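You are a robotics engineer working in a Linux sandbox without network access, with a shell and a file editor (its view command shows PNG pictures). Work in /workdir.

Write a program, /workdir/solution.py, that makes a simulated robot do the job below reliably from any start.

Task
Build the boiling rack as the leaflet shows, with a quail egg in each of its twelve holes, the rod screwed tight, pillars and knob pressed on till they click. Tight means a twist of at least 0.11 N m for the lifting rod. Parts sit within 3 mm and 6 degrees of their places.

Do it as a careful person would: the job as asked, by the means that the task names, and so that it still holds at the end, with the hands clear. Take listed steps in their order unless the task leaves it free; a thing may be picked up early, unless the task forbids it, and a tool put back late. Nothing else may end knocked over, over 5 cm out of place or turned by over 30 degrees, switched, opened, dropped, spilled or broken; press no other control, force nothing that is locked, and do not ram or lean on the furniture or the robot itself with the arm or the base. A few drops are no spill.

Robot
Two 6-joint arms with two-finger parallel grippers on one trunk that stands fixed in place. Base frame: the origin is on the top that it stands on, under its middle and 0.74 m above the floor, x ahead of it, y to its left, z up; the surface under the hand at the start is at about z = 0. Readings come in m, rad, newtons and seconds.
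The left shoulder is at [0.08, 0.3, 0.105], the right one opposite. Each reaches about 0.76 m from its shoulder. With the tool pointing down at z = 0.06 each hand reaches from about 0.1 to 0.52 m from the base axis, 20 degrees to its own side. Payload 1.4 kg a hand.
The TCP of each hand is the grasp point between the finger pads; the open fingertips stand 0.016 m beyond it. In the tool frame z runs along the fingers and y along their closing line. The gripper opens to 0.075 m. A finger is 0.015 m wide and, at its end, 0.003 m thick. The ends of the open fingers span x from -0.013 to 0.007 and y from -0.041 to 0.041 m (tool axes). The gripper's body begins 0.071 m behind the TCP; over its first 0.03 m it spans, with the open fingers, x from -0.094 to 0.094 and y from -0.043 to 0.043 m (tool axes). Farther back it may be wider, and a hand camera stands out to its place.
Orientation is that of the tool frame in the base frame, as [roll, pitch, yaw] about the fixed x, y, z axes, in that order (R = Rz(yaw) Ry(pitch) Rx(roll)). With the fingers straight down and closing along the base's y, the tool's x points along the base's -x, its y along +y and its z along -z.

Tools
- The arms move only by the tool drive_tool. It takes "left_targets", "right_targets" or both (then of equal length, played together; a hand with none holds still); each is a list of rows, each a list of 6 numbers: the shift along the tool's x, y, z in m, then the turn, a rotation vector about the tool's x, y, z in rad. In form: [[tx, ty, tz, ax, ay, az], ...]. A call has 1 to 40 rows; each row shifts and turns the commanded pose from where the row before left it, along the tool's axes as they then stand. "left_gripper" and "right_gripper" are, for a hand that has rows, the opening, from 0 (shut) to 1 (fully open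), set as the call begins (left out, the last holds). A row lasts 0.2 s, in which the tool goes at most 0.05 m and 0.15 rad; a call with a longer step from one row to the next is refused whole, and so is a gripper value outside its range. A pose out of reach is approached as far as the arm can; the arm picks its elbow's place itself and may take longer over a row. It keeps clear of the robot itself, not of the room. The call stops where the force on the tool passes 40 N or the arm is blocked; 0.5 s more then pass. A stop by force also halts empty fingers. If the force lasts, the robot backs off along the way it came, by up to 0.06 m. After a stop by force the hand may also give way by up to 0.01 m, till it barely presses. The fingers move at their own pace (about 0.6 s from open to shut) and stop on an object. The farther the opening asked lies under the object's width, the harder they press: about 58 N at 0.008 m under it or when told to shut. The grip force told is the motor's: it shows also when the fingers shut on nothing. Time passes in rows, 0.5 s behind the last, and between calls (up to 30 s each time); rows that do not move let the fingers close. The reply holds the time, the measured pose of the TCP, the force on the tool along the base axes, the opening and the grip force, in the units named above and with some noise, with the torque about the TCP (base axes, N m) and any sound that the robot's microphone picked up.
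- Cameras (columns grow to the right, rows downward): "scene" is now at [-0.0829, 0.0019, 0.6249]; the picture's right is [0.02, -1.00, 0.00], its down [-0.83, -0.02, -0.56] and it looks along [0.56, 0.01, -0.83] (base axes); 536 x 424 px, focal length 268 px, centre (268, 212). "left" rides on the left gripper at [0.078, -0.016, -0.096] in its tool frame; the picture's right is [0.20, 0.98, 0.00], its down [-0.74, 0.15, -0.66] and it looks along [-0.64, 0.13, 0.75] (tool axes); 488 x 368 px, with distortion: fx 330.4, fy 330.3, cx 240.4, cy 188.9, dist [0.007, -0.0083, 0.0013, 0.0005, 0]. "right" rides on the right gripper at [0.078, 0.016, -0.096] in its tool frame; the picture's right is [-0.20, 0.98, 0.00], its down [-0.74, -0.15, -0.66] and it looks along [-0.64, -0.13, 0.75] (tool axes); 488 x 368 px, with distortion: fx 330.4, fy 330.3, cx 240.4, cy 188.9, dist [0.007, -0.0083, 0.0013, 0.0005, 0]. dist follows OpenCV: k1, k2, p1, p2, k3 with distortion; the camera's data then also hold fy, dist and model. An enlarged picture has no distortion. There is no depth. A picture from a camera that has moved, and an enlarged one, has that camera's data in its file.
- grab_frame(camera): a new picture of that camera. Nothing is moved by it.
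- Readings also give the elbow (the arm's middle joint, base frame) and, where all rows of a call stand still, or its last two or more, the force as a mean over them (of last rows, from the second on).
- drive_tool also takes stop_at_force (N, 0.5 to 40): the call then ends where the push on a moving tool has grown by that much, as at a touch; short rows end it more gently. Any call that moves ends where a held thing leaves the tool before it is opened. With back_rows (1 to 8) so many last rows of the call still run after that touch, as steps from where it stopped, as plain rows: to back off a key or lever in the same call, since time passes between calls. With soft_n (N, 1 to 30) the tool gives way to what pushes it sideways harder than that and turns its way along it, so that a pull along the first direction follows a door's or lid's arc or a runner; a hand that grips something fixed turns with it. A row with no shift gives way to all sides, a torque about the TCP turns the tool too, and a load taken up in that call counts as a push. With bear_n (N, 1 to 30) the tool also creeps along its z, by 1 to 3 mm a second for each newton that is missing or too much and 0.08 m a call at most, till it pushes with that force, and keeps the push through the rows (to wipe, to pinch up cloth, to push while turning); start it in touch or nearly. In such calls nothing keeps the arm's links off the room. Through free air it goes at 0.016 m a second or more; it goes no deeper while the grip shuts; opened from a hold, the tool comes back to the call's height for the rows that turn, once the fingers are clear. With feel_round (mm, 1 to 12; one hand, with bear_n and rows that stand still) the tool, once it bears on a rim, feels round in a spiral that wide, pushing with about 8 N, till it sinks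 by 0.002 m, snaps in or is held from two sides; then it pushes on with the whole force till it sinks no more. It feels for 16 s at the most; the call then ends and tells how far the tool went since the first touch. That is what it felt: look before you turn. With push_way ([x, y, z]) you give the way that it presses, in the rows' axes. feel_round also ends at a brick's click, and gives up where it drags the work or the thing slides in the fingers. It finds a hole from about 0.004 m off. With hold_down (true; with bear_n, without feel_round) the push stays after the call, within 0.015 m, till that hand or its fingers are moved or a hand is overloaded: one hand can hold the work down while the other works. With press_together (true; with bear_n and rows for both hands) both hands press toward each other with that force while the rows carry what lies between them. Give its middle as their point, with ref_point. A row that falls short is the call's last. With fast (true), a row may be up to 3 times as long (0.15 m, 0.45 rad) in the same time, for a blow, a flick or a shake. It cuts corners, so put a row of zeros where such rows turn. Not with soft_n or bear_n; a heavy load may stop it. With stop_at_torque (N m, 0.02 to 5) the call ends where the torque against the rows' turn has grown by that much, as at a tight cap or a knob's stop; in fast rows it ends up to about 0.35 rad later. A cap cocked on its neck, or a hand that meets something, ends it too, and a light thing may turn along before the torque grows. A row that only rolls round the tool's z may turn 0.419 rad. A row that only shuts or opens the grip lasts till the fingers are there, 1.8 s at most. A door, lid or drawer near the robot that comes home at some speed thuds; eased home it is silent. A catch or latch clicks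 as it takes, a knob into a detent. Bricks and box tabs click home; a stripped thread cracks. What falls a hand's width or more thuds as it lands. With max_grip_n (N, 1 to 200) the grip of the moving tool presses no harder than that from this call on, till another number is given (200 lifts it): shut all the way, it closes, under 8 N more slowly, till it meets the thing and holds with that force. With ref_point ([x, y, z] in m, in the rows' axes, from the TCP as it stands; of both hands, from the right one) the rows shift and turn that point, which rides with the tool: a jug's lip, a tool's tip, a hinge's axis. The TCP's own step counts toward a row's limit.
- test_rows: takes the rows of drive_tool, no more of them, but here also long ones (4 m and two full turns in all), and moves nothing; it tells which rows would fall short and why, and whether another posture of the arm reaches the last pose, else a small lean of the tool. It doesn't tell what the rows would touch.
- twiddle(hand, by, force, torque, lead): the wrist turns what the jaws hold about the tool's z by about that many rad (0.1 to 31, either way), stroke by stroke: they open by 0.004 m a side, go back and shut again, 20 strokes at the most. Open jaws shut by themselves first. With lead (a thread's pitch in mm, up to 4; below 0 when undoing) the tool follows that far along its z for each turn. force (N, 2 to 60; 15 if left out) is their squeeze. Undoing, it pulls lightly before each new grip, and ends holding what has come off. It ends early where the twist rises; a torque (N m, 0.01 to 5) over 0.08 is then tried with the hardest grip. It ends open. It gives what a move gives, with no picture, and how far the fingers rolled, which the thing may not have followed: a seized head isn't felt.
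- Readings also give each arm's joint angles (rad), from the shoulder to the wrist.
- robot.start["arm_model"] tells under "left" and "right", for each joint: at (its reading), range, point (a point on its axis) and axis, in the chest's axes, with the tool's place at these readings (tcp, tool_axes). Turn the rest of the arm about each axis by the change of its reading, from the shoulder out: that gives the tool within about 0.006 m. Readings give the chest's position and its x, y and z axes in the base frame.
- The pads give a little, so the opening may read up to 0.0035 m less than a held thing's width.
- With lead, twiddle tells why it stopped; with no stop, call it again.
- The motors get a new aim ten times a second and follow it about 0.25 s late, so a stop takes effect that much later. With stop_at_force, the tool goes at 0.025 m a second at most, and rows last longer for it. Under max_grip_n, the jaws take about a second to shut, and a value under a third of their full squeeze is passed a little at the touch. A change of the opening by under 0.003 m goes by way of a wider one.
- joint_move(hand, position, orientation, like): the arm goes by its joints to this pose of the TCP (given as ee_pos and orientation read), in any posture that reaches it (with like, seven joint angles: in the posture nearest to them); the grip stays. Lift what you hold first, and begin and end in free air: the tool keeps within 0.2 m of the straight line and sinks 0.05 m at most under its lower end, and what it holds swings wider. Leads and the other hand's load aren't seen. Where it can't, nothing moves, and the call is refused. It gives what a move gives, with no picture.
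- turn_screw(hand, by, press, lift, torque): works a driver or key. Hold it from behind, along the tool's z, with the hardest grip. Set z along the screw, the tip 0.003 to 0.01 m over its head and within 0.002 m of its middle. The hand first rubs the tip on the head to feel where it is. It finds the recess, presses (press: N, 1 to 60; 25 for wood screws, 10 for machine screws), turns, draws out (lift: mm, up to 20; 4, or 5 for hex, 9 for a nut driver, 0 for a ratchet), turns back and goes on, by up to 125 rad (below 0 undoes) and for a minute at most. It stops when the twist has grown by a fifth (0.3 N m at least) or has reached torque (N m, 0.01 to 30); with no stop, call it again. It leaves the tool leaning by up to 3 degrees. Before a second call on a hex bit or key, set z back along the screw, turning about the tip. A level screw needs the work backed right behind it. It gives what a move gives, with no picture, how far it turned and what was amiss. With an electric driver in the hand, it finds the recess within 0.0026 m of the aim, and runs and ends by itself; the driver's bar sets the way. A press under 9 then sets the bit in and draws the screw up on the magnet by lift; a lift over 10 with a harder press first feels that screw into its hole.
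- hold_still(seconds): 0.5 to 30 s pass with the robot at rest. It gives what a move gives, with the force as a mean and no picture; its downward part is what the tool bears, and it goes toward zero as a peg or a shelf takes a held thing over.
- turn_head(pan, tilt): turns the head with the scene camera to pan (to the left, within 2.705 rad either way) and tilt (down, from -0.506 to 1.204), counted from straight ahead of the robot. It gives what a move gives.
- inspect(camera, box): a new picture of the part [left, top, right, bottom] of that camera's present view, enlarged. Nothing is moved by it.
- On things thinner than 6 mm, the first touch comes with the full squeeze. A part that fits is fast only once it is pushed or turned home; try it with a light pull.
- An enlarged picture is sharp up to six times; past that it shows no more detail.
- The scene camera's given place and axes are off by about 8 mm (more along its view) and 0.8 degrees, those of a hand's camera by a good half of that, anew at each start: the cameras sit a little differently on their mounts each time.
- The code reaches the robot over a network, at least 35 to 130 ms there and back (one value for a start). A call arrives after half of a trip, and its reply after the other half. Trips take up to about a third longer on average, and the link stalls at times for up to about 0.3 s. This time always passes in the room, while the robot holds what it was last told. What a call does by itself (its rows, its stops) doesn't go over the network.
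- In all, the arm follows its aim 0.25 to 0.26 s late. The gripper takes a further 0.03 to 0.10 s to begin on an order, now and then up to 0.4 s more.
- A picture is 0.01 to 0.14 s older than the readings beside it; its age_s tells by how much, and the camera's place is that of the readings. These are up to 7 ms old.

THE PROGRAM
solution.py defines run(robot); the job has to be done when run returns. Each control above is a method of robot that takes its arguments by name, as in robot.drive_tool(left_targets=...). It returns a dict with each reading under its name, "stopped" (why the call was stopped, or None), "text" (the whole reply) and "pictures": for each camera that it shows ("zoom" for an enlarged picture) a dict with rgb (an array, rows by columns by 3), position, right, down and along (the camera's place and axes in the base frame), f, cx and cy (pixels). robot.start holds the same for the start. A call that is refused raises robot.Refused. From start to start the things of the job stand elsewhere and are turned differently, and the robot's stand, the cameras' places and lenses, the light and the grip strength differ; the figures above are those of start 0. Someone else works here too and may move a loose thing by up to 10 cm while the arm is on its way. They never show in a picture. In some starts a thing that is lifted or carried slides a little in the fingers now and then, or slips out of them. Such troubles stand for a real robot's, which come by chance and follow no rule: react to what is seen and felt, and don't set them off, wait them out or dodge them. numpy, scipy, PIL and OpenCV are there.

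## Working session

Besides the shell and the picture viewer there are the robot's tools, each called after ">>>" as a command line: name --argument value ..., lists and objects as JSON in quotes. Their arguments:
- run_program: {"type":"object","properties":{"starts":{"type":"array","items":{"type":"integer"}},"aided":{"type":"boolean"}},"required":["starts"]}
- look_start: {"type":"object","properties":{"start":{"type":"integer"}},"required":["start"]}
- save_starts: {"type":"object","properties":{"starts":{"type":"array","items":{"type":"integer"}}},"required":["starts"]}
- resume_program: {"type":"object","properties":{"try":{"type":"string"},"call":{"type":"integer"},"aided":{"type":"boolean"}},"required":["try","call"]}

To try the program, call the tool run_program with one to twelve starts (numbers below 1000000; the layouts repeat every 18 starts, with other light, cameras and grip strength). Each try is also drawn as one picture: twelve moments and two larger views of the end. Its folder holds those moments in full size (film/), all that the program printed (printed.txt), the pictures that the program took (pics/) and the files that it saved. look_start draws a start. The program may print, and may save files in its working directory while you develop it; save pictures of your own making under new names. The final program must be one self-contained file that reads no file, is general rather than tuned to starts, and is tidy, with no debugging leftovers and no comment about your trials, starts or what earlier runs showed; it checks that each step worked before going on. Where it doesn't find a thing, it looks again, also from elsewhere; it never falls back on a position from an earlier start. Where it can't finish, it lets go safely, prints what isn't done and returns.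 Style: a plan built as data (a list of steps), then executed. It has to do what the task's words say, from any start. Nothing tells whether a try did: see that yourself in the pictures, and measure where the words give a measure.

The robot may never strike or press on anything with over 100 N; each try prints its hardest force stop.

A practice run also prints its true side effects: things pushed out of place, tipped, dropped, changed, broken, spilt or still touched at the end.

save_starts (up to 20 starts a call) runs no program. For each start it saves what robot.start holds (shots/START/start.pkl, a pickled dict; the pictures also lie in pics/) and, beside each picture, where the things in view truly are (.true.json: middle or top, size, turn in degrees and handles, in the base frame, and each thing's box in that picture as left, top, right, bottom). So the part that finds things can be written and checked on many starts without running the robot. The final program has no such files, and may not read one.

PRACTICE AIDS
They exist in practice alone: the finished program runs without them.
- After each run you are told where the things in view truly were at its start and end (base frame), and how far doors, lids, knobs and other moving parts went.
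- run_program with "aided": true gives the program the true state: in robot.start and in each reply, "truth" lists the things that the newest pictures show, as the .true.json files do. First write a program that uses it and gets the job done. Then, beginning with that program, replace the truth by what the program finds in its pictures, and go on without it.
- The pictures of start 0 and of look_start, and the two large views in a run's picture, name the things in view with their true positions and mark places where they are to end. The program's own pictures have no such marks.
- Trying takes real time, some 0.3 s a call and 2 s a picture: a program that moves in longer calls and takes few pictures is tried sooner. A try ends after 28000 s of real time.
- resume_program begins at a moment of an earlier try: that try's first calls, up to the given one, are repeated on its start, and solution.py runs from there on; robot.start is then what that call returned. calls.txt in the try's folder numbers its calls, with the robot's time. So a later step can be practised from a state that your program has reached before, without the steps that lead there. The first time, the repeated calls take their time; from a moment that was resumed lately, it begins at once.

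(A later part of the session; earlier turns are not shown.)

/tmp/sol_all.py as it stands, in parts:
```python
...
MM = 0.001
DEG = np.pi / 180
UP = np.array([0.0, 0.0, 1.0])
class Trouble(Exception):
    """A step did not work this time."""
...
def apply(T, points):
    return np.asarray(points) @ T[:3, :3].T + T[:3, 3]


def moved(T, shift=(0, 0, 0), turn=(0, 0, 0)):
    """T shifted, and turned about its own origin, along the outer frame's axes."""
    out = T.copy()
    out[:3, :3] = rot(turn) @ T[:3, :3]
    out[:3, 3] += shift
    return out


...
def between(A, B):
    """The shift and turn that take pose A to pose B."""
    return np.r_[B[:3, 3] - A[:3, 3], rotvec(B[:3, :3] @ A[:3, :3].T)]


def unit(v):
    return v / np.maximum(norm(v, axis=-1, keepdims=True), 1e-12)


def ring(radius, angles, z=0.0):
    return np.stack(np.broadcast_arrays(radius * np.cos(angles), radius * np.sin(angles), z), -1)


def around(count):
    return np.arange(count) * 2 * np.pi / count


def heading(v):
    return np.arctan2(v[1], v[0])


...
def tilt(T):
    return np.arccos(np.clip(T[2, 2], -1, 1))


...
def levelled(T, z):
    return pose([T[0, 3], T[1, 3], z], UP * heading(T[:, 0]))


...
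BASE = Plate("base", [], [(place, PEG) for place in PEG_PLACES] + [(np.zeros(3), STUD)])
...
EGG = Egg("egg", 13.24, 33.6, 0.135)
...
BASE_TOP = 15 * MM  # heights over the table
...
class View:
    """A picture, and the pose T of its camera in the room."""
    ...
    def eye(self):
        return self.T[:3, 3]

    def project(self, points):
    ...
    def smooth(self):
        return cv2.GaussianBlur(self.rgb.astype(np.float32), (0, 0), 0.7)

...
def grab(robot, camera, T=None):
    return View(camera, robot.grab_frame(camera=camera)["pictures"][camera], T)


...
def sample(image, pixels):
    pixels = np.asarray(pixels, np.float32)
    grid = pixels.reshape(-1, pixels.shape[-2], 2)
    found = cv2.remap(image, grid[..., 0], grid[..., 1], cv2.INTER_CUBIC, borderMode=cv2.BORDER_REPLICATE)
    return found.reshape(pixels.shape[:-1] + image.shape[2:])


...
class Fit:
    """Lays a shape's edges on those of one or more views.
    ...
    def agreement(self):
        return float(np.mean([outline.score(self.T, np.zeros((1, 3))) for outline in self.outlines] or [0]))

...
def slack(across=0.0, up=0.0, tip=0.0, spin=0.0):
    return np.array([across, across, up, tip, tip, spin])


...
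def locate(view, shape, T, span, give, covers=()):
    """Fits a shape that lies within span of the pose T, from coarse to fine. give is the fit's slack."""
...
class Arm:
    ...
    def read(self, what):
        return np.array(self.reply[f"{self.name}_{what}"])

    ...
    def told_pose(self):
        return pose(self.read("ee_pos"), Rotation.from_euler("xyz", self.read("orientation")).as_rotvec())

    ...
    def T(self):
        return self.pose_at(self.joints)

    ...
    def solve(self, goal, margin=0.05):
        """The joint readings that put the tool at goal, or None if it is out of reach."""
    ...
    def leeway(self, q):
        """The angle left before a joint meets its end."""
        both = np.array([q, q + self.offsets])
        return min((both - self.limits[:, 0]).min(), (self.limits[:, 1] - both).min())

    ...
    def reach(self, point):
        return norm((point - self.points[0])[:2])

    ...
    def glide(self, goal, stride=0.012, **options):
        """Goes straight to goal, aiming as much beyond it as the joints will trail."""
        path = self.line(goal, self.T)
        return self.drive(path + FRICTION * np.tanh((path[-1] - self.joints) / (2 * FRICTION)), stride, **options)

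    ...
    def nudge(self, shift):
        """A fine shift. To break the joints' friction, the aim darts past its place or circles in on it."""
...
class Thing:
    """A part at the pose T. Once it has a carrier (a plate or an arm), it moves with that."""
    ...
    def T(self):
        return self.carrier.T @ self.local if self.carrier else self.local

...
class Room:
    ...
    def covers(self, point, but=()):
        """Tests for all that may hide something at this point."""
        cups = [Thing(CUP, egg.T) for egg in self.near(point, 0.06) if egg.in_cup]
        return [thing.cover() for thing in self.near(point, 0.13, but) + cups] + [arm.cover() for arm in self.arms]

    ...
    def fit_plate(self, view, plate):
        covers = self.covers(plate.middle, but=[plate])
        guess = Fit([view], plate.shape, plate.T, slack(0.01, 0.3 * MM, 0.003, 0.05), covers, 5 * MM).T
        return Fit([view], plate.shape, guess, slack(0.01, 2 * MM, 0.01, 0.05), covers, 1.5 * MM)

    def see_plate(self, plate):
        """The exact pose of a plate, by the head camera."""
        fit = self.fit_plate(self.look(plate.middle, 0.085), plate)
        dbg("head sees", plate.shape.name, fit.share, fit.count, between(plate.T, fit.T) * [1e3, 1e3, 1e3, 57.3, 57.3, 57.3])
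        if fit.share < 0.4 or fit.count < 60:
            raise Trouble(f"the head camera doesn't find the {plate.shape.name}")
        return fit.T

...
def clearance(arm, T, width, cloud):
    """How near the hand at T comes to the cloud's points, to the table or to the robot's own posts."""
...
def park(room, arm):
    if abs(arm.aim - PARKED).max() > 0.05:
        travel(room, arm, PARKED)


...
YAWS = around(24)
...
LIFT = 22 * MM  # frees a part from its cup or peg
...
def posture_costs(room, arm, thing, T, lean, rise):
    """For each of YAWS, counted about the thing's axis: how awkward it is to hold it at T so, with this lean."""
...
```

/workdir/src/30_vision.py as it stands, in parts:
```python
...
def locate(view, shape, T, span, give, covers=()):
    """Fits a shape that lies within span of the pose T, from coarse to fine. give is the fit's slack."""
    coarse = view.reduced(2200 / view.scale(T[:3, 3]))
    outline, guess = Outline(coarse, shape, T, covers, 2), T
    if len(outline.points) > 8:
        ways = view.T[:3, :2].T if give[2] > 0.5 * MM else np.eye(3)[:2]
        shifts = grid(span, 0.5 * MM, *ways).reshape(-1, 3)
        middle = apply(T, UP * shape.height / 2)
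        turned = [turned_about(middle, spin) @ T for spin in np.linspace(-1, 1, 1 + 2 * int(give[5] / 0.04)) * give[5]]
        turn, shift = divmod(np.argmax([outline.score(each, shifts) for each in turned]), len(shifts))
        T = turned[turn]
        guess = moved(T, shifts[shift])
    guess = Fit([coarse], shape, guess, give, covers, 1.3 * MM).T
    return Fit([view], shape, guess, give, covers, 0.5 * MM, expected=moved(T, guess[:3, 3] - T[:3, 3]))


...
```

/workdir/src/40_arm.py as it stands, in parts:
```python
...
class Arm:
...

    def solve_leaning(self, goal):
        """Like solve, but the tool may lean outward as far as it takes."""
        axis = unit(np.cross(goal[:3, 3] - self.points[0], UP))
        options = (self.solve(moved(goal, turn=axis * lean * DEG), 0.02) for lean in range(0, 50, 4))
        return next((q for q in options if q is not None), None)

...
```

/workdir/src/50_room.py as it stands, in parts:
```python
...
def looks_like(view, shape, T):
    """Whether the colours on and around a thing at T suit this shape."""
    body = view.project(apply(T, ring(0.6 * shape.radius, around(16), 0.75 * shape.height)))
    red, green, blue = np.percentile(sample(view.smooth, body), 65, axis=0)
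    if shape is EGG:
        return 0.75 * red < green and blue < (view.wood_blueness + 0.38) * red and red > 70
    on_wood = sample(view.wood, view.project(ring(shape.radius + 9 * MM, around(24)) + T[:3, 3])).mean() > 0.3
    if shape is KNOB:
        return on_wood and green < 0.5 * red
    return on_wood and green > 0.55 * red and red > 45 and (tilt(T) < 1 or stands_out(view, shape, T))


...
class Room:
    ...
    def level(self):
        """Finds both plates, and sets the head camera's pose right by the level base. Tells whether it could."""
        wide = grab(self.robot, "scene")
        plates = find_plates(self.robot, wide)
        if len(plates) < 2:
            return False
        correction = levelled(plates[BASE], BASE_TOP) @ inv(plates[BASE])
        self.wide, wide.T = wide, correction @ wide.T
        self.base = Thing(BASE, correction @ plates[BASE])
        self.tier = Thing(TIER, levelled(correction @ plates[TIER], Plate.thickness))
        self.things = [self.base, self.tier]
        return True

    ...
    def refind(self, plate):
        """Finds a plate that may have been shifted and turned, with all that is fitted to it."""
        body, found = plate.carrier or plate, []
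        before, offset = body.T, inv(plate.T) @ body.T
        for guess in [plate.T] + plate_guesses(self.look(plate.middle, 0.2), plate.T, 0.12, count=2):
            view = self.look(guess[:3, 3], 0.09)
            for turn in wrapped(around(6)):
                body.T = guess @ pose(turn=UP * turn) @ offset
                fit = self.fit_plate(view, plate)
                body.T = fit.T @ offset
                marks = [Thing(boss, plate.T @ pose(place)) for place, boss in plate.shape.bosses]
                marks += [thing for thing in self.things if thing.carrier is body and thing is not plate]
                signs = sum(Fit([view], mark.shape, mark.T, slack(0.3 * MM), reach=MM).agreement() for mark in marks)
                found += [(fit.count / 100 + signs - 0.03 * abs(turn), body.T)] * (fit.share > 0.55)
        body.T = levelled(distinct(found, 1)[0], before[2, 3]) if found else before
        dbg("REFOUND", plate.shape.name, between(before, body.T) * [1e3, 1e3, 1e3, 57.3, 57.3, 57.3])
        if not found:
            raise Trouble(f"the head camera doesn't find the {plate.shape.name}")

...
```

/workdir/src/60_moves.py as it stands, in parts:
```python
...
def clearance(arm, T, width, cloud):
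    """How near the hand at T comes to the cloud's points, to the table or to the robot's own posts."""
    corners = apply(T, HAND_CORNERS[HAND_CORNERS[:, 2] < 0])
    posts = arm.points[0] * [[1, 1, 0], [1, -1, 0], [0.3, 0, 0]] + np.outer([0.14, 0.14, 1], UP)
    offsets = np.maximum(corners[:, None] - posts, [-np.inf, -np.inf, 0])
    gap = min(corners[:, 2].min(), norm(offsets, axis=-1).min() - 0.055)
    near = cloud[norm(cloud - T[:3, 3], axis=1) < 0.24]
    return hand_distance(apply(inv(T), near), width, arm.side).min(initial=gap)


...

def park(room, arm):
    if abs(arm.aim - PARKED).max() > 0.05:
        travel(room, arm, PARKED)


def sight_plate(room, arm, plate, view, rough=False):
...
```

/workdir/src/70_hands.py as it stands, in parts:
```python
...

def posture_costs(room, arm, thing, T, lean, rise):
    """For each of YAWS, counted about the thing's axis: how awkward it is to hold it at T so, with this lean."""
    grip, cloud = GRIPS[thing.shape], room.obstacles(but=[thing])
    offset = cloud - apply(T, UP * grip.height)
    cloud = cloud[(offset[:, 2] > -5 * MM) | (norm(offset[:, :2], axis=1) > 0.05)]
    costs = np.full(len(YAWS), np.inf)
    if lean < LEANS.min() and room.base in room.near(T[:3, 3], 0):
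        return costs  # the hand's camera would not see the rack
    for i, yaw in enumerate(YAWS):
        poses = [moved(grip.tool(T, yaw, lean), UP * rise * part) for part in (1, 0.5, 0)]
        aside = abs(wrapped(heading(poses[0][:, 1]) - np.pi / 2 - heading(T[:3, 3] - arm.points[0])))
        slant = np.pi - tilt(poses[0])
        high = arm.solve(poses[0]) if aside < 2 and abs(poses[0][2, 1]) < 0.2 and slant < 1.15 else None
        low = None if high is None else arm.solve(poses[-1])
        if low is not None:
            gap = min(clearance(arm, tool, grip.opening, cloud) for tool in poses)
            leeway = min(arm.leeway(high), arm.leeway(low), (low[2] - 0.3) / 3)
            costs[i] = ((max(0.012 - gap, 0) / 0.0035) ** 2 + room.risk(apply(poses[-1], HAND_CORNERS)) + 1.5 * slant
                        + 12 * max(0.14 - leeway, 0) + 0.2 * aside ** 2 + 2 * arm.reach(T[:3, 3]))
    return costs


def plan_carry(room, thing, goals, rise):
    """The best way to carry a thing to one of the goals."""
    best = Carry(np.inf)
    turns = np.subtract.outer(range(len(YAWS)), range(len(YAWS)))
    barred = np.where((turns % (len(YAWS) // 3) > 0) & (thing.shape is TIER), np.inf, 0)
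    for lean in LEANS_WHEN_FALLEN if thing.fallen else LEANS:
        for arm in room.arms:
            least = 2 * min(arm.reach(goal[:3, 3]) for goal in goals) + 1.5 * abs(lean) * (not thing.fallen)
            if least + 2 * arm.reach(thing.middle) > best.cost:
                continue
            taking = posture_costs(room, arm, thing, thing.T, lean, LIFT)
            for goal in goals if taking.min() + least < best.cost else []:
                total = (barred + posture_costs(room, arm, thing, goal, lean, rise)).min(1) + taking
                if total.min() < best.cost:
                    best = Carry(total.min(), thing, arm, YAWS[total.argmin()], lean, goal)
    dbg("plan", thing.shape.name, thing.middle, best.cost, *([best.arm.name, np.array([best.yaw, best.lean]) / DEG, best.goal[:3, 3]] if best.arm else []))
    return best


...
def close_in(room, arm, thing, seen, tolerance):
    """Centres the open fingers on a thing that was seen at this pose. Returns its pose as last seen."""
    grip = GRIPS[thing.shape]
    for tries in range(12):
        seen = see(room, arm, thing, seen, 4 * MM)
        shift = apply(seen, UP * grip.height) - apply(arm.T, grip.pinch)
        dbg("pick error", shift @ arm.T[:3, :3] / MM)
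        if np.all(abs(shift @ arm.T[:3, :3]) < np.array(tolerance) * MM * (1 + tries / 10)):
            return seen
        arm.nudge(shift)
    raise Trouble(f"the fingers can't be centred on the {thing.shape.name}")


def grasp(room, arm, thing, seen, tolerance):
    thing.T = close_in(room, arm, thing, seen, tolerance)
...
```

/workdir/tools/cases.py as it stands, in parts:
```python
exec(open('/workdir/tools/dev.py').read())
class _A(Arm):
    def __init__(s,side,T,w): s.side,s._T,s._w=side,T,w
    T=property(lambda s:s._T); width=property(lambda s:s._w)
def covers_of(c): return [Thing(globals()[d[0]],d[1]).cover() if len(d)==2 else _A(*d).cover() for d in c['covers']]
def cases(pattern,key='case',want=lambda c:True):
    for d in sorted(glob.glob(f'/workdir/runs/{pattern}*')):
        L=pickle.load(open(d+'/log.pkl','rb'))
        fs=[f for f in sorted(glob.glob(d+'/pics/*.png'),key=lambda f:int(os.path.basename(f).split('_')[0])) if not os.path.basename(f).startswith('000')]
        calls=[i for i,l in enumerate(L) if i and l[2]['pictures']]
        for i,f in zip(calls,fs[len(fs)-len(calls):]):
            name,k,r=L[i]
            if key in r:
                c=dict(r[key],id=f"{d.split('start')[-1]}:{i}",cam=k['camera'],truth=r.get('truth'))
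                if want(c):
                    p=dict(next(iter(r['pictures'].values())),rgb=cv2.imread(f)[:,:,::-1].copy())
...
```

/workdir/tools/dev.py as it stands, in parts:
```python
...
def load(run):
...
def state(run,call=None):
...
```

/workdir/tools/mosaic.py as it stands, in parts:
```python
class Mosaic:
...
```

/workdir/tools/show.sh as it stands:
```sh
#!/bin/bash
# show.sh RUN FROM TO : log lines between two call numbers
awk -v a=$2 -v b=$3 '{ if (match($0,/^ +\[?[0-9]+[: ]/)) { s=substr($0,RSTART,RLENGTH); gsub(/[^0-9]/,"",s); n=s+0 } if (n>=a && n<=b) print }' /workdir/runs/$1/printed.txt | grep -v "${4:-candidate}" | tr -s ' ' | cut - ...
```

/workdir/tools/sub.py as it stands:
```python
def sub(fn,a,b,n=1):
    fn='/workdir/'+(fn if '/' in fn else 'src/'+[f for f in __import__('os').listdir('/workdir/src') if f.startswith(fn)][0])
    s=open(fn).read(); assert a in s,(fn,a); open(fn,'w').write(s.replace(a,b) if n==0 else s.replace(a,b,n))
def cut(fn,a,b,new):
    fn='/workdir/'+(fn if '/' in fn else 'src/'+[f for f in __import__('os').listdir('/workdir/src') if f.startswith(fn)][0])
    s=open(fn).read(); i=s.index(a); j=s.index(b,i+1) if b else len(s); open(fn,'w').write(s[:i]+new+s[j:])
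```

```bash
cd /workdir && export OMP_NUM_THREADS=1 && cat > /tmp/a.py <<'E'
exec(open('/workdir/tools/dev.py').read())
L=pickle.load(open('runs/019_start36/log.pkl','rb'))
room=state('019_start36',338); arm=room.arms[0]
for c in (336,338,340,342,344,346,685,687,689,691,693):
    r=L[c][2]
    if 'left_ee_pos' not in r: continue
    arm.reply=r; T=arm.told_pose()
    print(c,L[c][0],T[:3,3],'yaw',heading(T[:,0])/DEG,'slant',(np.pi-tilt(T))/DEG,'q',arm.joints,'wrist reach',arm.reach(apply(T,[-0.044,0,-0.165])),'reach',arm.reach(T[:3,3]),'clear',clearance(arm,arm.T,0.037,np.zeros((0,3))), 'body' in r['text'])
print(arm.points, arm.limits)
E
python3 /tmp/a.py; tools/show.sh 019_start36 334 350; tools/show.sh 019_start36 683 696
```

```text
336 drive_tool [0.169 0.286 0.08 ] yaw 102.90322000549587 slant 9.130052740563324 q [ 0.592 -0.447  2.386  1.312  1.686 -0.749] wrist reach 0.1476331696500822 reach 0.10969703733465183 clear 0.012176513129844461 False
338 drive_tool [0.168 0.287 0.066] yaw 102.90322000549585 slant 9.513306132553828 q [ 0.588 -0.433  2.438  1.253  1.688 -0.752] wrist reach 0.1478601875518201 reach 0.10866839466928736 clear 0.011833573588446132 True
340 drive_tool [0.168 0.289 0.046] yaw 102.90322000549584 slant 9.292015921729973 q [ 0.578 -0.421  2.513  1.162  1.688 -0.761] wrist reach 0.14576745368506736 reach 0.10818132925787147 clear 0.010591167893456356 False
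342 drive_tool [0.168 0.288 0.039] yaw 102.90322000549588 slant 9.232284079714683 q [ 0.578 -0.412  2.534  1.131  1.688 -0.761] wrist reach 0.14646197526259117 reach 0.1087313202347879 clear 0.01080355409110064 False
344 drive_tool [0.168 0.288 0.037] yaw 102.90322000549588 slant 9.232284079714683 q [ 0.578 -0.407  2.541  1.119  1.688 -0.761] wrist reach 0.14654572351102008 reach 0.10883074014266374 clear 0.011100888271865138 False
346 drive_tool [0.168 0.288 0.037] yaw 102.90322000549584 slant 9.415911868456043 q [ 0.585 -0.407  2.541  1.119  1.691 -0.756] wrist reach 0.14645191456688303 reach 0.10875302294649099 clear 0.011087776850704466 False
685 drive_tool [0.174 0.242 0.079] yaw 87.83442999355518 slant 22.031624608604723 q [ 0.316 -0.675  2.438  1.248  1.21  -1.264] wrist reach 0.11680755243359114 reach 0.12736989440209173 clear 0.013484238780067957 False
687 drive_tool [0.172 0.241 0.069] yaw 87.49065531647669 slant 22.04441799767432 q [ 0.332 -0.686  2.484  1.204  1.211 -1.251] wrist reach 0.11494386987039065 reach 0.12632972730121758 clear 0.012857489413787608 True
689 drive_tool [0.171 0.243 0.033] yaw 87.43335953696364 slant 22.223119681885386 q [ 0.316 -0.686  2.625  1.066  1.206 -1.271] wrist reach 0.11294414426913812 reach 0.12456183203533897 clear 0.011479630946125578 False
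691 drive_tool [0.17  0.242 0.033] yaw 87.60524687550287 slant 22.33742908600235 q [ 0.321 -0.688  2.625  1.066  1.206 -1.262] wrist reach 0.11279346553429503 reach 0.12471299050219266 clear 0.011197872500804208 False
693 drive_tool [0.17  0.241 0.034] yaw 87.71983843452902 slant 22.33378951884249 q [ 0.325 -0.689  2.625  1.065  1.206 -1.255] wrist reach 0.11294605436654923 reach 0.12481185841096991 clear 0.011162380030021256 False
[[0.06  0.3   0.064]
 [0.08  0.3   0.105]
 [0.194 0.299 0.343]
 [0.445 0.297 0.368]
 [0.483 0.297 0.293]
 [0.443 0.297 0.259]] [[-2.583  3.019]
 [-1.536  2.059]
 [ 0.035  3.054]
 [-1.536  1.536]
 [ 0.035  3.107]
 [-2.059  2.059]]
 334: see egg share 0.964 161 agree 0.677 off [ 0.76 -0.14 0.34 0. -0. -0. ] pinch [ 1.44 -0.56 9.37]
 334: speckles 0.455 0.846
 334: TRUTH fresh quail egg [0.281, 0.102, 0.024] yaw 95.0 tilt 90 [0.007, 0.041] LEAN 0
 334: EGG LEFT 0.455 None
 335: MOUNTED egg None
 335: plan egg [0.16 0.29 0.02] 1.715 left [285. -8.] [0.23 0.08 0.01]
 337: see egg share 0.952 140 agree 0.683 off [-0.82 -0.47 0.77 -0. 0. -0. ] pinch [-2.98 0.44 53.43]
 [338 drive_tool] left hand out of reach, approached as far as the arm can: row 3 (row 3: the arm would meet the robot's body; short by 0.007 m and 0.0 rad)
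 339: see egg share 0.964 161 agree 0.691 off [ 0.26 -0.13 0.42 -0. 0. 0. ] pinch [-2.6 0.63 38.56]
 339: pick error [-2.6 0.63 29.06]
 341: see egg share 0.97 162 agree 0.652 off [-0.35 -0.08 -0.37 -0. 0. 0. ] pinch [-1.59 -0.02 18.59]
 341: speckles 0.0 0.944
 341: pick error [-1.58 -0.01 9.09]
 343: see egg share 0.964 161 agree 0.651 off [ 0.08 -0.1 -0.19 -0. 0. 0. ] pinch [-0.66 -0.2 12.5 ]
 343: speckles 0.3 0.931
 343: pick error [-0.66 -0.2 2.99]
 345: see egg share 0.958 160 agree 0.666 off [-0.17 0.08 0.07 0. -0. 0. ] pinch [-0.01 -0.56 10.13]
 345: speckles 0.3 0.927
 345: pick error [-0. -0.56 0.63]
 346: gripped 25.8 9.5
 348: see egg share 0.814 114 agree 0.587 off [ 0.04 -0.42 0.3 0. -0. -0. ] pinch [-0.05 -0.5 9.96]
 348: speckles 0.576 0.903
 350: see egg share 0.852 121 agree 0.611 off [-0.01 0.02 0.02 0. 0. 0. ] pinch [-0.02 -0.53 9.94]
 350: speckles 0.887 0.784
 683: see egg share 0.832 139 agree 0.583 off [ 0.28 -0.08 0.06 0. 0. 0. ] pinch [-1.3 0.25 7.62]
 683: speckles 1.499 0.89
 683: TRUTH fresh quail egg [0.283, 0.102, 0.073] yaw -154.0 tilt 90 [0.055, 0.09] LEAN 2
 683: EGG LEFT 1.499 None
 684: MOUNTED egg None
 684: plan egg [0.17 0.24 0.02] 2.493 left [270. 24.] [0.23 0.08 0.06]
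 686: see egg share 0.914 117 agree 0.7 off [-2.89 -0.36 0.46 -0. -0. -0. ] pinch [18.43 -2.98 51.36]
 [687 drive_tool] left hand out of reach, approached as far as the arm can: row 2 (row 2: the arm would meet the robot's body; short by 0.011 m and 0.0 rad)
 688: see egg share 0.884 122 agree 0.655 off [ 0.17 -0.4 0.22 -0. 0. -0. ] pinch [15.36 -1.72 40.99]
 688: pick error [15.36 -1.72 31.49]
 690: see egg share 0.669 81 agree 0.492 off [ 0.53 -1.2 -0.56 -0. 0. 0. ] pinch [-1.32 -0.49 10.26]
 690: speckles 0.674 0.829
 690: pick error [-1.02 -0.66 0.14]
 692: see egg share 0.758 91 agree 0.539 off [ 0.19 -0.3 -0.61 -0. 0. -0. ] pinch [-0.42 0.11 10.28]
 692: speckles 0.674 0.84
 692: pick error [-0.14 -0.06 0.11]
 693: gripped 26.0 10.9
 695: see egg share 0.819 118 agree 0.597 off [-0.61 -0.41 -0.08 0. -0. 0. ] pinch [ 0.06 -0.41 9.74]
 695: speckles 0.278 0.811
```

```bash
cd /workdir && export OMP_NUM_THREADS=1 && cp -r src /tmp/src_019 && cat > /tmp/ed.py <<'E'
exec(open('/workdir/tools/sub.py').read())
sub('30','''    guess = Fit([coarse], shape, guess, give, covers, 1.3 * MM).T
    return Fit([view], shape, guess, give, covers, 0.5 * MM, expected=moved(T, guess[:3, 3] - T[:3, 3]))
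''','''    fits = []
    for fit in (Fit([coarse], shape, guess, give, covers, 1.3 * MM), Fit([view], shape, T, give, covers, 1 * MM)):
        for _ in range(2):
            fit = Fit([view], shape, fit.T, give, covers, 0.5 * MM, expected=moved(T, fit.T[:3, 3] - T[:3, 3]))
            fits.append(fit)
    return max(fits, key=lambda fit: fit.share)
''')
sub('50','''    body = view.project(apply(T, ring(0.6 * shape.radius, around(16), 0.75 * shape.height)))
    red, green, blue = np.percentile(sample(view.smooth, body), 65, axis=0)
    if shape is EGG:
        return 0.75 * red < green and blue < (view.wood_blueness + 0.38) * red and red > 70
''','''    body = view.project(apply(T, ring(0.6 * shape.radius, around(16), 0.75 * shape.height)))
    red, green, blue = np.percentile(sample(view.smooth, body), 70, axis=0)
    if shape is EGG:
        floor = ring(18 * MM, around(24), T[2, 3] * (tilt(T) < 1)) + apply(T, UP * shape.height / 2) * [1, 1, 0]
        bright = green > min(1.15 * np.median(sample(view.smooth, view.project(floor))[:, 1]), 240)
        return bright and 0.75 * red < green and blue < (view.wood_blueness + 0.38) * red and red > 70
''')
E
python3 /tmp/ed.py; ls /tmp/*.py | head -50; grep -l "1.15\|percentile" /tmp/*.py | head
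```

```text
/tmp/a.py
/tmp/b.py
/tmp/c.py
/tmp/d.py
/tmp/d1.py
/tmp/d2.py
/tmp/d3.py
/tmp/d4.py
/tmp/d5.py
/tmp/d6.py
/tmp/e.py
/tmp/ed.py
/tmp/f.py
/tmp/fr.py
/tmp/g.py
/tmp/sol_all.py
/tmp/t1.py
/tmp/t2.py
/tmp/t3.py
/tmp/t4.py
/tmp/t5.py
/tmp/t6.py
/tmp/t7.py
/tmp/t8.py
/tmp/t9.py
/tmp/d1.py
/tmp/d5.py
/tmp/e.py
/tmp/ed.py
/tmp/sol_all.py
```

```bash
cd /workdir && ls -lt /tmp/*.py | head -8; cat /tmp/e.py | head -40; cat tools/survey.py; ls /tmp/room*.pkl
```

```text
-rw-r--r-- 1 agent agent  1395 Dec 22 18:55 /tmp/ed.py
-rw-r--r-- 1 agent agent 84289 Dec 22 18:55 /tmp/sol_all.py
-rw-r--r-- 1 agent agent   568 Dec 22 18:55 /tmp/a.py
-rw-r--r-- 1 agent agent   675 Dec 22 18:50 /tmp/d6.py
-rw-r--r-- 1 agent agent  1244 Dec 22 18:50 /tmp/d5.py
-rw-r--r-- 1 agent agent   576 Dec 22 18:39 /tmp/d4.py
-rw-r--r-- 1 agent agent  1254 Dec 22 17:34 /tmp/d2.py
-rw-r--r-- 1 agent agent   870 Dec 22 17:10 /tmp/d3.py
import sys; sys.path.insert(0,'tools')
from fit0 import *
from scipy.optimize import least_squares
def Tr(r,h): T=np.eye(4);T[:3,:3]=Rot.from_euler('xyz',r[h+'_orientation']).as_matrix();T[:3,3]=r[h+'_ee_pos'];return T
def tips(rgb):
    R=cv2.GaussianBlur(rgb[...,0].astype(np.float32),(0,0),0.6); R=cv2.resize(R,None,fx=4,fy=4,interpolation=cv2.INTER_CUBIC); o=[]
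    for x0,x1 in ((120,180),(310,365)):
        sub=R[110*4:205*4,x0*4:x1*4]; lo=np.percentile(sub,3); th=(lo+np.percentile(sub,60))/2
        n,lab,stt,_=cv2.connectedComponentsWithStats((sub<th).astype(np.uint8)); k=np.bincount(lab[-1][lab[-1]>0]).argmax()
        ys,xs=np.nonzero(lab==k); t=ys.min(); o.append([(xs[ys<t+6].mean()+0.5)/4-0.5+x0,t/4-0.5+110])
    return np.array(o)
def solve(C,M,u,w):
    f=lambda v:(C.px(ap(inv(M),np.array([[v[0],v[1]-w/2-.001,v[2]],[v[0],v[1]+w/2+.001,v[2]]])))-u).ravel()
    r=least_squares(f,[0.005,0,0.016]); return r.x,np.abs(r.fun).max()
A=[]
for s in range(18):
    st=pickle.load(open(f'shots/{s}/start.pkl','rb'))
    for h in ('left','right'):
        C=Cam(st['pictures'][h]); M=inv(Tr(st,h))@Tof(C)
        try: v,e=solve(C,M,tips(C.rgb),0.075)
        except Exception: continue
        if e<1.5: A.append(v*1000)
A=np.array(A); print(len(A),np.median(A,0),A.mean(0),A.std(0))
for s in (0,1,3,14):
    L,P=load(f'004_start{s}')
    for h in ('left','right'):
        V=[]
        for p in P:
            if p['cam']==h and not p['zoom'] and p['read'][h+'_width']>0.07:
                C=Cam(p); M=inv(Tr(p['read'],h))@Tof(C)
                try: V.append(solve(C,M,tips(C.rgb),0.075)[0]*1000)
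                except Exception: pass
        print(s,h,np.median(V,0).round(1))
L,P=load('005_start6'); tr=L[0][2]['truth'][0]; B=pose([*tr['centre'][:2],0.016,0,0,np.radians(tr['yaw'])])
def W(p):
    C=Cam(p);F=greyness(C.rgb); T,v=coarse(C,F,inv(Tof(C))@B,0.07); T,i=refine(C,F,T); print(i['n']); return C,B@inv(T)
byf={p['file'].split('/')[-1][:-4]:p for p in P}
p=byf['018_right']; C=Cam(p); M=inv(Tr(p['read'],'right'))@Tof(C)
V=[solve(Cam(p),M,tips(p['rgb']),0.075)[0] for p in P if p['cam']=='right' and p['read']['right_width']>0.07]; print(np.array(V)*1000); v=np.median(V,0)
M[:3,3]-=v-[0.004,0,0.016]
exec(open('/workdir/tools/dev.py').read()); exec(open('/workdir/tools/mosaic.py').read())
import time
np.set_printoptions(precision=0)
for s in map(int,sys.argv[1:]):
    rb=Mosaic(s); room=Room(rb); t0=time.time()
    for a in room.arms: a.reply=rb.L[2][2]; a.aim=a.joints
    print('START',s)
    room.level(); room.map_table(); room.search(room.wide); room.map_clutter()
    print('RESULT',s,'missing',[x.name for x in room.missing()],'pics',rb.n,'cpu',round(time.time()-t0))
    for k in ("smooth", "blueness", "greyness", "edge_maps", "wood"): room.wide.__dict__.pop(k, None)
    class P(pickle.Pickler):
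        def persistent_id(self,o):
            if o is rb: return 'robot'
            if isinstance(o,(Turned,Plate)): return next(k for k,v in globals().items() if v is o and k.isupper())
            if isinstance(o,type) and globals().get(o.__name__) is o and o.__module__=='__main__': return o.__name__
    P(open(f'/tmp/room{s}.pkl','wb')).dump(room)
/tmp/room18.pkl
/tmp/room19.pkl
/tmp/room20.pkl
/tmp/room21.pkl
/tmp/room22.pkl
/tmp/room23.pkl
/tmp/room24.pkl
/tmp/room25.pkl
/tmp/room26.pkl
/tmp/room27.pkl
/tmp/room28.pkl
/tmp/room29.pkl
/tmp/room30.pkl
/tmp/room31.pkl
/tmp/room32.pkl
/tmp/room33.pkl
/tmp/room34.pkl
/tmp/room35.pkl
```

```bash
cd /workdir && cat /tmp/d5.py; cat /tmp/d6.py
```

```text
exec(open('/workdir/tools/cases.py').read()); exec(open('/workdir/tools/mosaic.py').read())
def dbg(*a): pass
def feat(view,T):
    body=view.project(apply(T,np.vstack([ring(r*EGG.radius,around(12),0.6*EGG.height) for r in (0.25,0.5,0.75)])))
    ground=view.project(ring(18*MM,around(24))+T[:3,3])
    g=sample(view.smooth,body)[:,1]
    return np.median(sample(view.blueness,body))/np.percentile(sample(view.blueness,ground),70), np.percentile(sample(view.blueness,body),25)/np.percentile(sample(view.blueness,ground),70), np.percentile(g,70)/np.median(sample(view.smooth,ground)[:,1])
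tr=[];fa=[]
for c in cases('019',want=lambda c:c['shape']=='EGG' and c['cam']=='scene'):
    ok=any('fresh' in t['name'] and norm(np.array(t['centre'][:2])-c['fitT'][:2,3])<0.02 for t in c['truth'])
    (tr if ok else fa).append(feat(c['view'],c['fitT']))
for s in range(18,36):
    rb=Mosaic(s)
    class U(pickle.Unpickler):
        def persistent_load(self,k): return rb if k=='robot' else globals()[k]
    room=U(open(f'/tmp/room{s}.pkl','rb')).load()
    for e in room.all_of(EGG): tr.append(feat(room.look(e.middle,0.08),e.T))
print(len(tr),np.percentile(tr,[0,1,50,95,99,100],axis=0).T); print(len(fa),np.percentile(fa,[0,5,10,25,50,100],axis=0).T)
exec(open('/workdir/tools/cases.py').read())
from collections import defaultdict
D=defaultdict(list)
for c in cases('019',want=lambda c:c['cam']!='scene' and c['span']<0.005):
    v,sh,T,give=c['view'],c['shape'],c['T'],c['give']; cov=covers_of(c)
    a=Fit([v],sh,c['fitT'],give,cov,0.05*MM,expected=T)
    if a.share>0.7: continue
    b=Fit([v],sh,c['fitT'],give,cov,0.6*MM,expected=T); d=Fit([v],sh,T,give,cov,1.0*MM); d=Fit([v],sh,d.T,give,cov,0.5*MM,expected=T)
    print(c['id'],sh.name,'%.2f %.2f %.2f'%(a.share,b.share,d.share),'moved %.1f %.1f'%(norm(b.T[:3,3]-a.T[:3,3])/MM,norm(d.T[:3,3]-a.T[:3,3])/MM)) if a.share<0.56 or max(b.share,d.share)>a.share+0.15 else 0
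```

```bash
cd /workdir && export OMP_NUM_THREADS=1 && cat > /tmp/ed.py <<'E'
exec(open('/workdir/tools/sub.py').read())
cut('50','''    body = view.project(apply(T, ring(0.6 * shape.radius''','''    on_wood = sample''','''    level = (0.6 if shape is EGG else 0.75) * shape.height
    body = np.vstack([ring(part * shape.radius, around(12), level) for part in (0.3, 0.55, 0.75)])
    red, green, blue = np.percentile(sample(view.smooth, view.project(apply(T, body))), 68, axis=0)
    if shape is EGG:
        cup = np.median(sample(view.smooth[..., 1], view.project(apply(T, ring(18 * MM, around(24))))))
        bright = green > min(1.15 * cup, 240) or tilt(T) > 1
        return bright and 0.75 * red < green and blue < (view.wood_blueness + 0.38) * red and red > 70
''')
# level keeps the first levelling
sub('50','''        wide = grab(self.robot, "scene")
        plates''','''        wide = grab(self.robot, "scene", self.wide and self.wide.T)
        plates''')
sub('50','''        correction = levelled(plates[BASE], BASE_TOP) @ inv(plates[BASE])
        self.wide, wide.T = wide, correction @ wide.T
        self.base = Thing(BASE, correction @ plates[BASE])
''','''        correction = np.eye(4) if self.wide else levelled(plates[BASE], BASE_TOP) @ inv(plates[BASE])
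        self.wide, wide.T = wide, correction @ wide.T
        self.base = Thing(BASE, levelled(correction @ plates[BASE], BASE_TOP))
''')
sub('50','0.03 * abs(turn)','0.15 * abs(turn)')
sub('60','''    gap = min(corners[:, 2].min(), norm(offsets, axis=-1).min() - 0.055)''','''    gap = min(corners[:, 2].min(), (norm(offsets, axis=-1) - [0.063, 0.063, 0.055]).min())''')
sub('60','''    park(room, arm)
    while len(sightings) >= 6:''','''    park(room, arm)
    for plate in (room.base, room.tier):
        if norm(between(plate.T, room.see_plate(plate)) * [1, 1, 0, 0, 0, 0.1]) > 2 * MM:
            raise Trouble(f"the {plate.shape.name} has been moved")
    while len(sightings) >= 6:''')
sub('70','''def posture_costs(room, arm, thing, T, lean, rise):
    """For each of YAWS, counted about the thing's axis: how awkward it is to hold it at T so, with this lean."""
''','''def posture_costs(room, arm, thing, T, lean, rise, spare=0.0):
    """For each of YAWS, counted about the thing's axis: how awkward it is to hold it at T so, with this lean.

    The hand has to get higher by rise, even if the grip turns out to lean less by the angle spare.
    """
''')
sub('70','''        high = arm.solve(poses[0]) if aside < 2 and abs(poses[0][2, 1]) < 0.2 and slant < 1.15 else None
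        low = None if high is None else arm.solve(poses[-1])
''','''        fair = aside < 2 and abs(poses[0][2, 1]) < 0.2 and slant < 1.15
        high = arm.solve(arm.leaning(poses[0], -spare), 0.02) if fair else None
        low = None if high is None else arm.solve(poses[-1])
''')
sub('70','''posture_costs(room, arm, thing, goal, lean, rise)).min(1)''','''posture_costs(room, arm, thing, goal, lean, rise, 4.5 * DEG)).min(1)''')
sub('70','''posture_costs(room, arm, thing, thing.T, lean, LIFT)''','''posture_costs(room, arm, thing, thing.T, lean, LIFT, 2 * DEG)''')
sub('70','''leeway = min(arm.leeway(high), arm.leeway(low), (low[2] - 0.3) / 3)''','''leeway = min(arm.leeway(high) + spare, arm.leeway(low), (low[2] - 0.3) / 3)''')
sub('40','''    def solve_leaning(self, goal):
        """Like solve, but the tool may lean outward as far as it takes."""
        axis = unit(np.cross(goal[:3, 3] - self.points[0], UP))
        options = (self.solve(moved(goal, turn=axis * lean * DEG), 0.02) for lean in range(0, 50, 4))
''','''    def leaning(self, T, angle):
        """T with the fingers leaning farther outward by this angle."""
        return moved(T, turn=unit(np.cross(T[:3, 3] - self.points[0], UP)) * angle)

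    def solve_leaning(self, goal):
        """Like solve, but the tool may lean outward as far as it takes."""
        options = (self.solve(self.leaning(goal, lean * DEG), 0.02) for lean in range(0, 50, 4))
''')
sub('70','''            return seen
        arm.nudge(shift)
''','''            return seen
        if norm(shift) > 6 * MM:
            arm.glide(moved(arm.T, shift))
        else:
            arm.nudge(shift)
''')
E
python3 /tmp/ed.py; cat > /tmp/d7.py <<'E'
exec(open('/workdir/tools/cases.py').read())
import time
from collections import defaultdict
D=defaultdict(list)
for c in cases('019',want=lambda c:c['cam']!='scene'):
    v,sh,T,give=c['view'],c['shape'],c['T'],c['give']; cov=covers_of(c)
    a=Fit([v],sh,c['fitT'],give,cov,0.05*MM,expected=T)
    if a.share>0.6: continue
    t=time.time(); f=locate(v,sh,T,c['span'],give,cov)
    D[sh.name].append((f.share+f.agreement(),c['id'],'%.2f>%.2f %.2f n%d t%.1f'%(a.share,f.share,f.agreement(),f.count,time.time()-t)))
for k,v in D.items(): print(k,len(v),[('%.2f'%a,b,c) for a,b,c in sorted(v)[:9]])
E
python3 /tmp/d7.py
```

```text
pillar 12 [('0.82', '41:238', '0.46>0.49 0.33 n195 t0.4'), ('0.84', '41:216', '0.50>0.51 0.34 n204 t0.4'), ('0.87', '36:101', '0.43>0.49 0.38 n197 t0.4'), ('0.87', '36:99', '0.49>0.52 0.35 n163 t0.5'), ('0.87', '37:231', '0.49>0.49 0.38 n197 t0.4'), ('0.90', '37:229', '0.51>0.51 0.39 n202 t0.5'), ('0.94', '37:227', '0.55>0.55 0.39 n171 t0.5'), ('0.97', '41:236', '0.57>0.58 0.40 n176 t0.4'), ('1.01', '43:175', '0.59>0.60 0.41 n243 t0.5')]
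rod 8 [('0.77', '43:501', '0.40>0.47 0.31 n148 t0.4'), ('0.87', '36:388', '0.56>0.55 0.32 n179 t0.5'), ('0.93', '36:392', '0.56>0.56 0.38 n207 t0.4'), ('0.95', '36:394', '0.55>0.55 0.40 n195 t0.3'), ('0.96', '43:498', '0.59>0.59 0.37 n208 t0.4'), ('0.97', '36:390', '0.51>0.55 0.42 n196 t0.3'), ('0.99', '43:492', '0.60>0.60 0.40 n209 t0.5'), ('1.01', '43:496', '0.59>0.59 0.42 n208 t0.5')]
egg 10 [('0.61', '41:1011', '0.29>0.34 0.26 n53 t0.3'), ('0.65', '41:1047', '0.37>0.37 0.28 n45 t0.3'), ('0.74', '41:448', '0.41>0.45 0.29 n59 t0.3'), ('1.11', '43:786', '0.56>0.59 0.52 n85 t0.3'), ('1.25', '41:468', '0.41>0.75 0.51 n103 t0.4'), ('1.33', '43:779', '0.60>0.83 0.49 n105 t0.3'), ('1.33', '41:450', '0.42>0.77 0.55 n110 t0.4'), ('1.34', '43:397', '0.34>0.78 0.56 n131 t0.3'), ('1.45', '41:447', '0.55>0.87 0.59 n145 t0.3')]
```

```bash
cd /workdir && export OMP_NUM_THREADS=1 && grep -n "head sees" runs/019_start*/printed.txt | cut -c1-110 | awk 'NR%3==1' | head -20; python3 tools/pic.py 3 0.8 019 36:375 41:520 43:470
```

```text
runs/019_start36/printed.txt:298:  370: head sees base 0.824 211 [-0.51  2.44  0.09 -0.05  0.03  0.04]
runs/019_start36/printed.txt:304:  377: head sees upper tier 0.762 260 [-0.14  0.21 -1.82  0.73  0.12 -0.41]
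runs/019_start41/printed.txt:383:  479: head sees base 0.308 77 [-1.27 -0.98  0.12 -0.    0.02 -0.09]
runs/019_start41/printed.txt:475:  613: head sees upper tier 0.76 273 [-0.4  -0.81  0.11  0.04  0.15 -0.34]
runs/019_start43/printed.txt:323:  450: head sees base 0.966 196 [-0.13  0.03  0.01  0.08 -0.11  0.04]
runs/019_start43/printed.txt:329:  457: head sees upper tier 0.877 315 [ 0.1  -0.59  0.24 -1.43 -0.8   1.11]
runs/019_start43/printed.txt:335:  463: head sees upper tier 0.863 308 [ 0.69  0.02  0.26 -1.53 -0.67  1.33]
runs/019_start43/printed.txt:341:  469: head sees upper tier 0.854 299 [ 0.49  0.28 -0.07 -1.36 -0.65  1.52]
runs/019_start43/printed.txt:347:  475: head sees upper tier 0.849 299 [ 0.68  0.69 -0.59 -1.31 -0.63  1.53]
runs/019_start43/printed.txt:353:  481: head sees upper tier 0.894 305 [ 1.02  0.44  0.12 -1.   -0.43  1.68]
```

```bash
cd /workdir && python3 tools/pic.py 3 0.8 019 36:375 41:613 43:469; tools/show.sh 019_start43 450 488 "head sees"
```

```text
 452: see upper tier share 0.879 291 agree 0.595 off [-0. 0. -0. -0. -0. -0.] pinch [-0.27 -0.65 9.2 ]
 453: line up [ 0.94 -3.15] air 5.846 turn [-1.32 -0.81 -0.17]
 455: line up [ 0.05 -1.14] air 0.225 turn [ 0.79 0.23 -1.12]
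 457: line up [-0.26 -2.33] air 0.515 turn [-0.35 -0.32 -0.05]
 459: line up [-0.3 -2.27] air 0.977 turn [-0.83 -0.75 -0.09]
 461: line up [-0.32 -2.25] air 0.641 turn [-0.45 -0.42 -0.11]
 463: line up [-0.17 -2.02] air 0.932 turn [-0.83 -0.73 -0.23]
 465: line up [-0.16 -1.96] air 0.715 turn [-0.53 -0.44 -0.26]
 467: line up [ 0.19 -0.31] air -2.664 turn [-0.94 -0.84 -0.3 ]
 469: line up [ 0.3 -0.69] air -8.119 turn [-1.05 -0.87 -0.05]
 471: line up [ 0.53 -0.59] air -7.863 turn [-1. -0.73 -0.08]
 473: line up [ 0.37 -0.62] air -7.358 turn [-1. -0.82 -0.08]
 475: line up [ 0.52 -0.58] air -7.279 turn [-1.02 -0.72 -0.08]
 477: line up [ 0.54 -0.54] air -7.233 turn [-1.01 -0.71 -0.09]
 479: set in [-0.27 0.44 -0.35] turn [-0.04 -0.1 -0.25] lag -3.809 slop 5.092
 481: TIER [-0.38 0.35 -0.21] [-0.09 -0.04 -0.36]
 483: see upper tier share 0.915 280 agree 0.615 off [-0. -0. -0.01 -0. -0.01 0.01] pinch [ 0.53 -0.79 10.73]
 484: TRUTH upper egg tier [0.294, -0.08, 0.071] yaw 164.0 tilt 0 [0.061, 0.081] 
 484: LEFT upper tier [ 0.01 0.01 -0.04] None
 485: MOUNTED upper tier None
Done: lay the upper tier on the pillars
 485: saved None
 485: plan rod [ 0.47 -0.35 0.07] 2.118 right [ 0. 12.] [ 0.3 -0.08 0.01]
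 488: see rod share 0.635 197 agree 0.376 off [-2.08 0.06 -4.37 -0. 0. 0. ] pinch [ 4.19 2.19 34.5 ]
```

View /tmp/m.png

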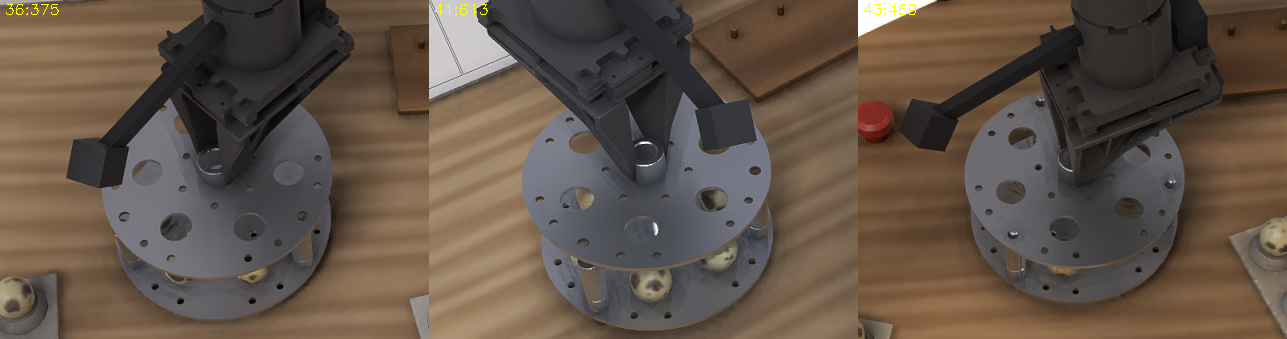

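```bash
cd /workdir && export OMP_NUM_THREADS=1 && cat > /tmp/a.py <<'E'
exec(open('/workdir/tools/dev.py').read())
np.set_printoptions(precision=2)
def pics(run,calls):
    d=f'/workdir/runs/{run}'; L=pickle.load(open(d+'/log.pkl','rb'))
    fs=[f for f in sorted(glob.glob(d+'/pics/*.png'),key=lambda f:int(os.path.basename(f).split('_')[0])) if not os.path.basename(f).startswith('000')]
    cs=[i for i,l in enumerate(L) if i and l[2]['pictures']]; F=dict(zip(cs,fs[len(fs)-len(cs):]))
    for c in calls:
        last=next(L[i][2] for i in range(c,0,-1) if 'left_ee_pos' in L[i][2])
        yield c,dict(next(iter(L[c][2]['pictures'].values())),rgb=cv2.imread(F[c])[:,:,::-1].copy()),last,L[c][2]['truth']
for run,c0,cs in [('019_start36',370,[373,375,377,379,381]),('019_start41',608,[611,613,615,617]),('019_start43',450,[453,455,457,467,469,479,481])]:
    room=state(run,c0)
    for c,p,last,truth in pics(run,[c0]+cs):
        if p['position'][2]<0.5: continue
        for a in room.arms: a.reply=last
        v=View('scene',p,room.wide.T)
        if c>c0:
            t=[t for t in truth if 'tier' in t['name']][0]
            room.tier.T=moved(room.base.T,UP*(t['foot_top_z'][0]+0.003-BASE_TOP)); room.tier.T=room.fit_plate(v,room.tier).T
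        f=room.fit_plate(v,room.base)
        g=Fit([v],BASE,levelled(f.T,BASE_TOP),slack(0.01,0,0,0.05),room.covers(room.base.middle,but=[room.base]),1.5*MM)
        if c==c0: room.base.T=levelled(f.T,BASE_TOP)
        print(run,c,'%.2f'%f.share,f.count,between(room.base.T,f.T)*[1e3,1e3,1e3,57,57,57],between(room.base.T,g.T)[[0,1,5]]*[1e3,1e3,57])
E
grep -n "head sees base" runs/019_start41/printed.txt | cut -c1-60; python3 /tmp/a.py
```

```text
383:  479: head sees base 0.308 77 [-1.27 -0.98  0.12 -0.   
471:  608: head sees base 0.954 188 [ 0.07 -0.08  0.02 -0.02
019_start36 370 0.82 211 [ 0.    0.    0.09 -0.05  0.03  0.  ] [0.06 0.01 0.01]
019_start36 373 0.74 57 [-0.45 -0.08  0.64 -0.02  0.06  0.04] [-0.17 -0.03  0.1 ]
019_start36 375 0.83 65 [-0.16 -0.03  0.45 -0.05  0.07  0.  ] [0.08 0.05 0.01]
019_start36 377 0.76 61 [-0.42 -0.01  0.52 -0.02  0.05  0.08] [-0.19  0.02  0.16]
019_start36 379 0.84 62 [-0.16 -0.01  0.44  0.03  0.06  0.09] [0.08 0.06 0.06]
019_start36 381 0.81 60 [-0.25 -0.06  0.54  0.02  0.13  0.02] [ 0.05 -0.01  0.01]
019_start41 608 0.92 230 [ 0.    0.    0.02 -0.01  0.01  0.  ] [ 0.01 -0.01  0.01]
019_start41 611 0.84 83 [-0.1  -0.03  0.11 -0.01  0.05 -0.02] [ 0.   -0.07 -0.  ]
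019_start41 613 0.91 84 [-0.16  0.04  0.09  0.08  0.11  0.  ] [-0.02 -0.02 -0.  ]
019_start41 615 0.88 90 [-0.39  0.16  0.19  0.04  0.1  -0.  ] [-0.2   0.06  0.01]
019_start41 617 0.86 75 [-0.09 -0.    0.02  0.02  0.08 -0.01] [-0.03 -0.03 -0.  ]
019_start43 450 0.97 196 [ 0.    0.    0.01  0.08 -0.11 -0.  ] [-0.    0.02 -0.05]
019_start43 453 0.79 69 [-0.15 -0.03  0.55 -0.03  0.01 -0.03] [ 0.15 -0.07 -0.01]
019_start43 455 0.84 71 [-0.08 -0.08  0.39 -0.06  0.09 -0.1 ] [ 0.18 -0.11 -0.05]
019_start43 457 0.80 68 [-0.07 -0.06  0.4  -0.04  0.07 -0.09] [ 0.18 -0.09 -0.04]
019_start43 467 0.78 68 [-0.1  -0.03  0.51 -0.01  0.02 -0.05] [ 0.19 -0.07 -0.03]
019_start43 469 0.84 70 [-0.05 -0.06  0.33  0.01  0.07 -0.  ] [ 0.16 -0.1   0.01]
019_start43 479 0.84 70 [-0.05 -0.08  0.36 -0.04  0.07 -0.02] [ 0.19 -0.1  -0.  ]
019_start43 481 0.83 69 [-0.05 -0.09  0.35 -0.03  0.07 -0.02] [ 0.18 -0.1   0.01]
```

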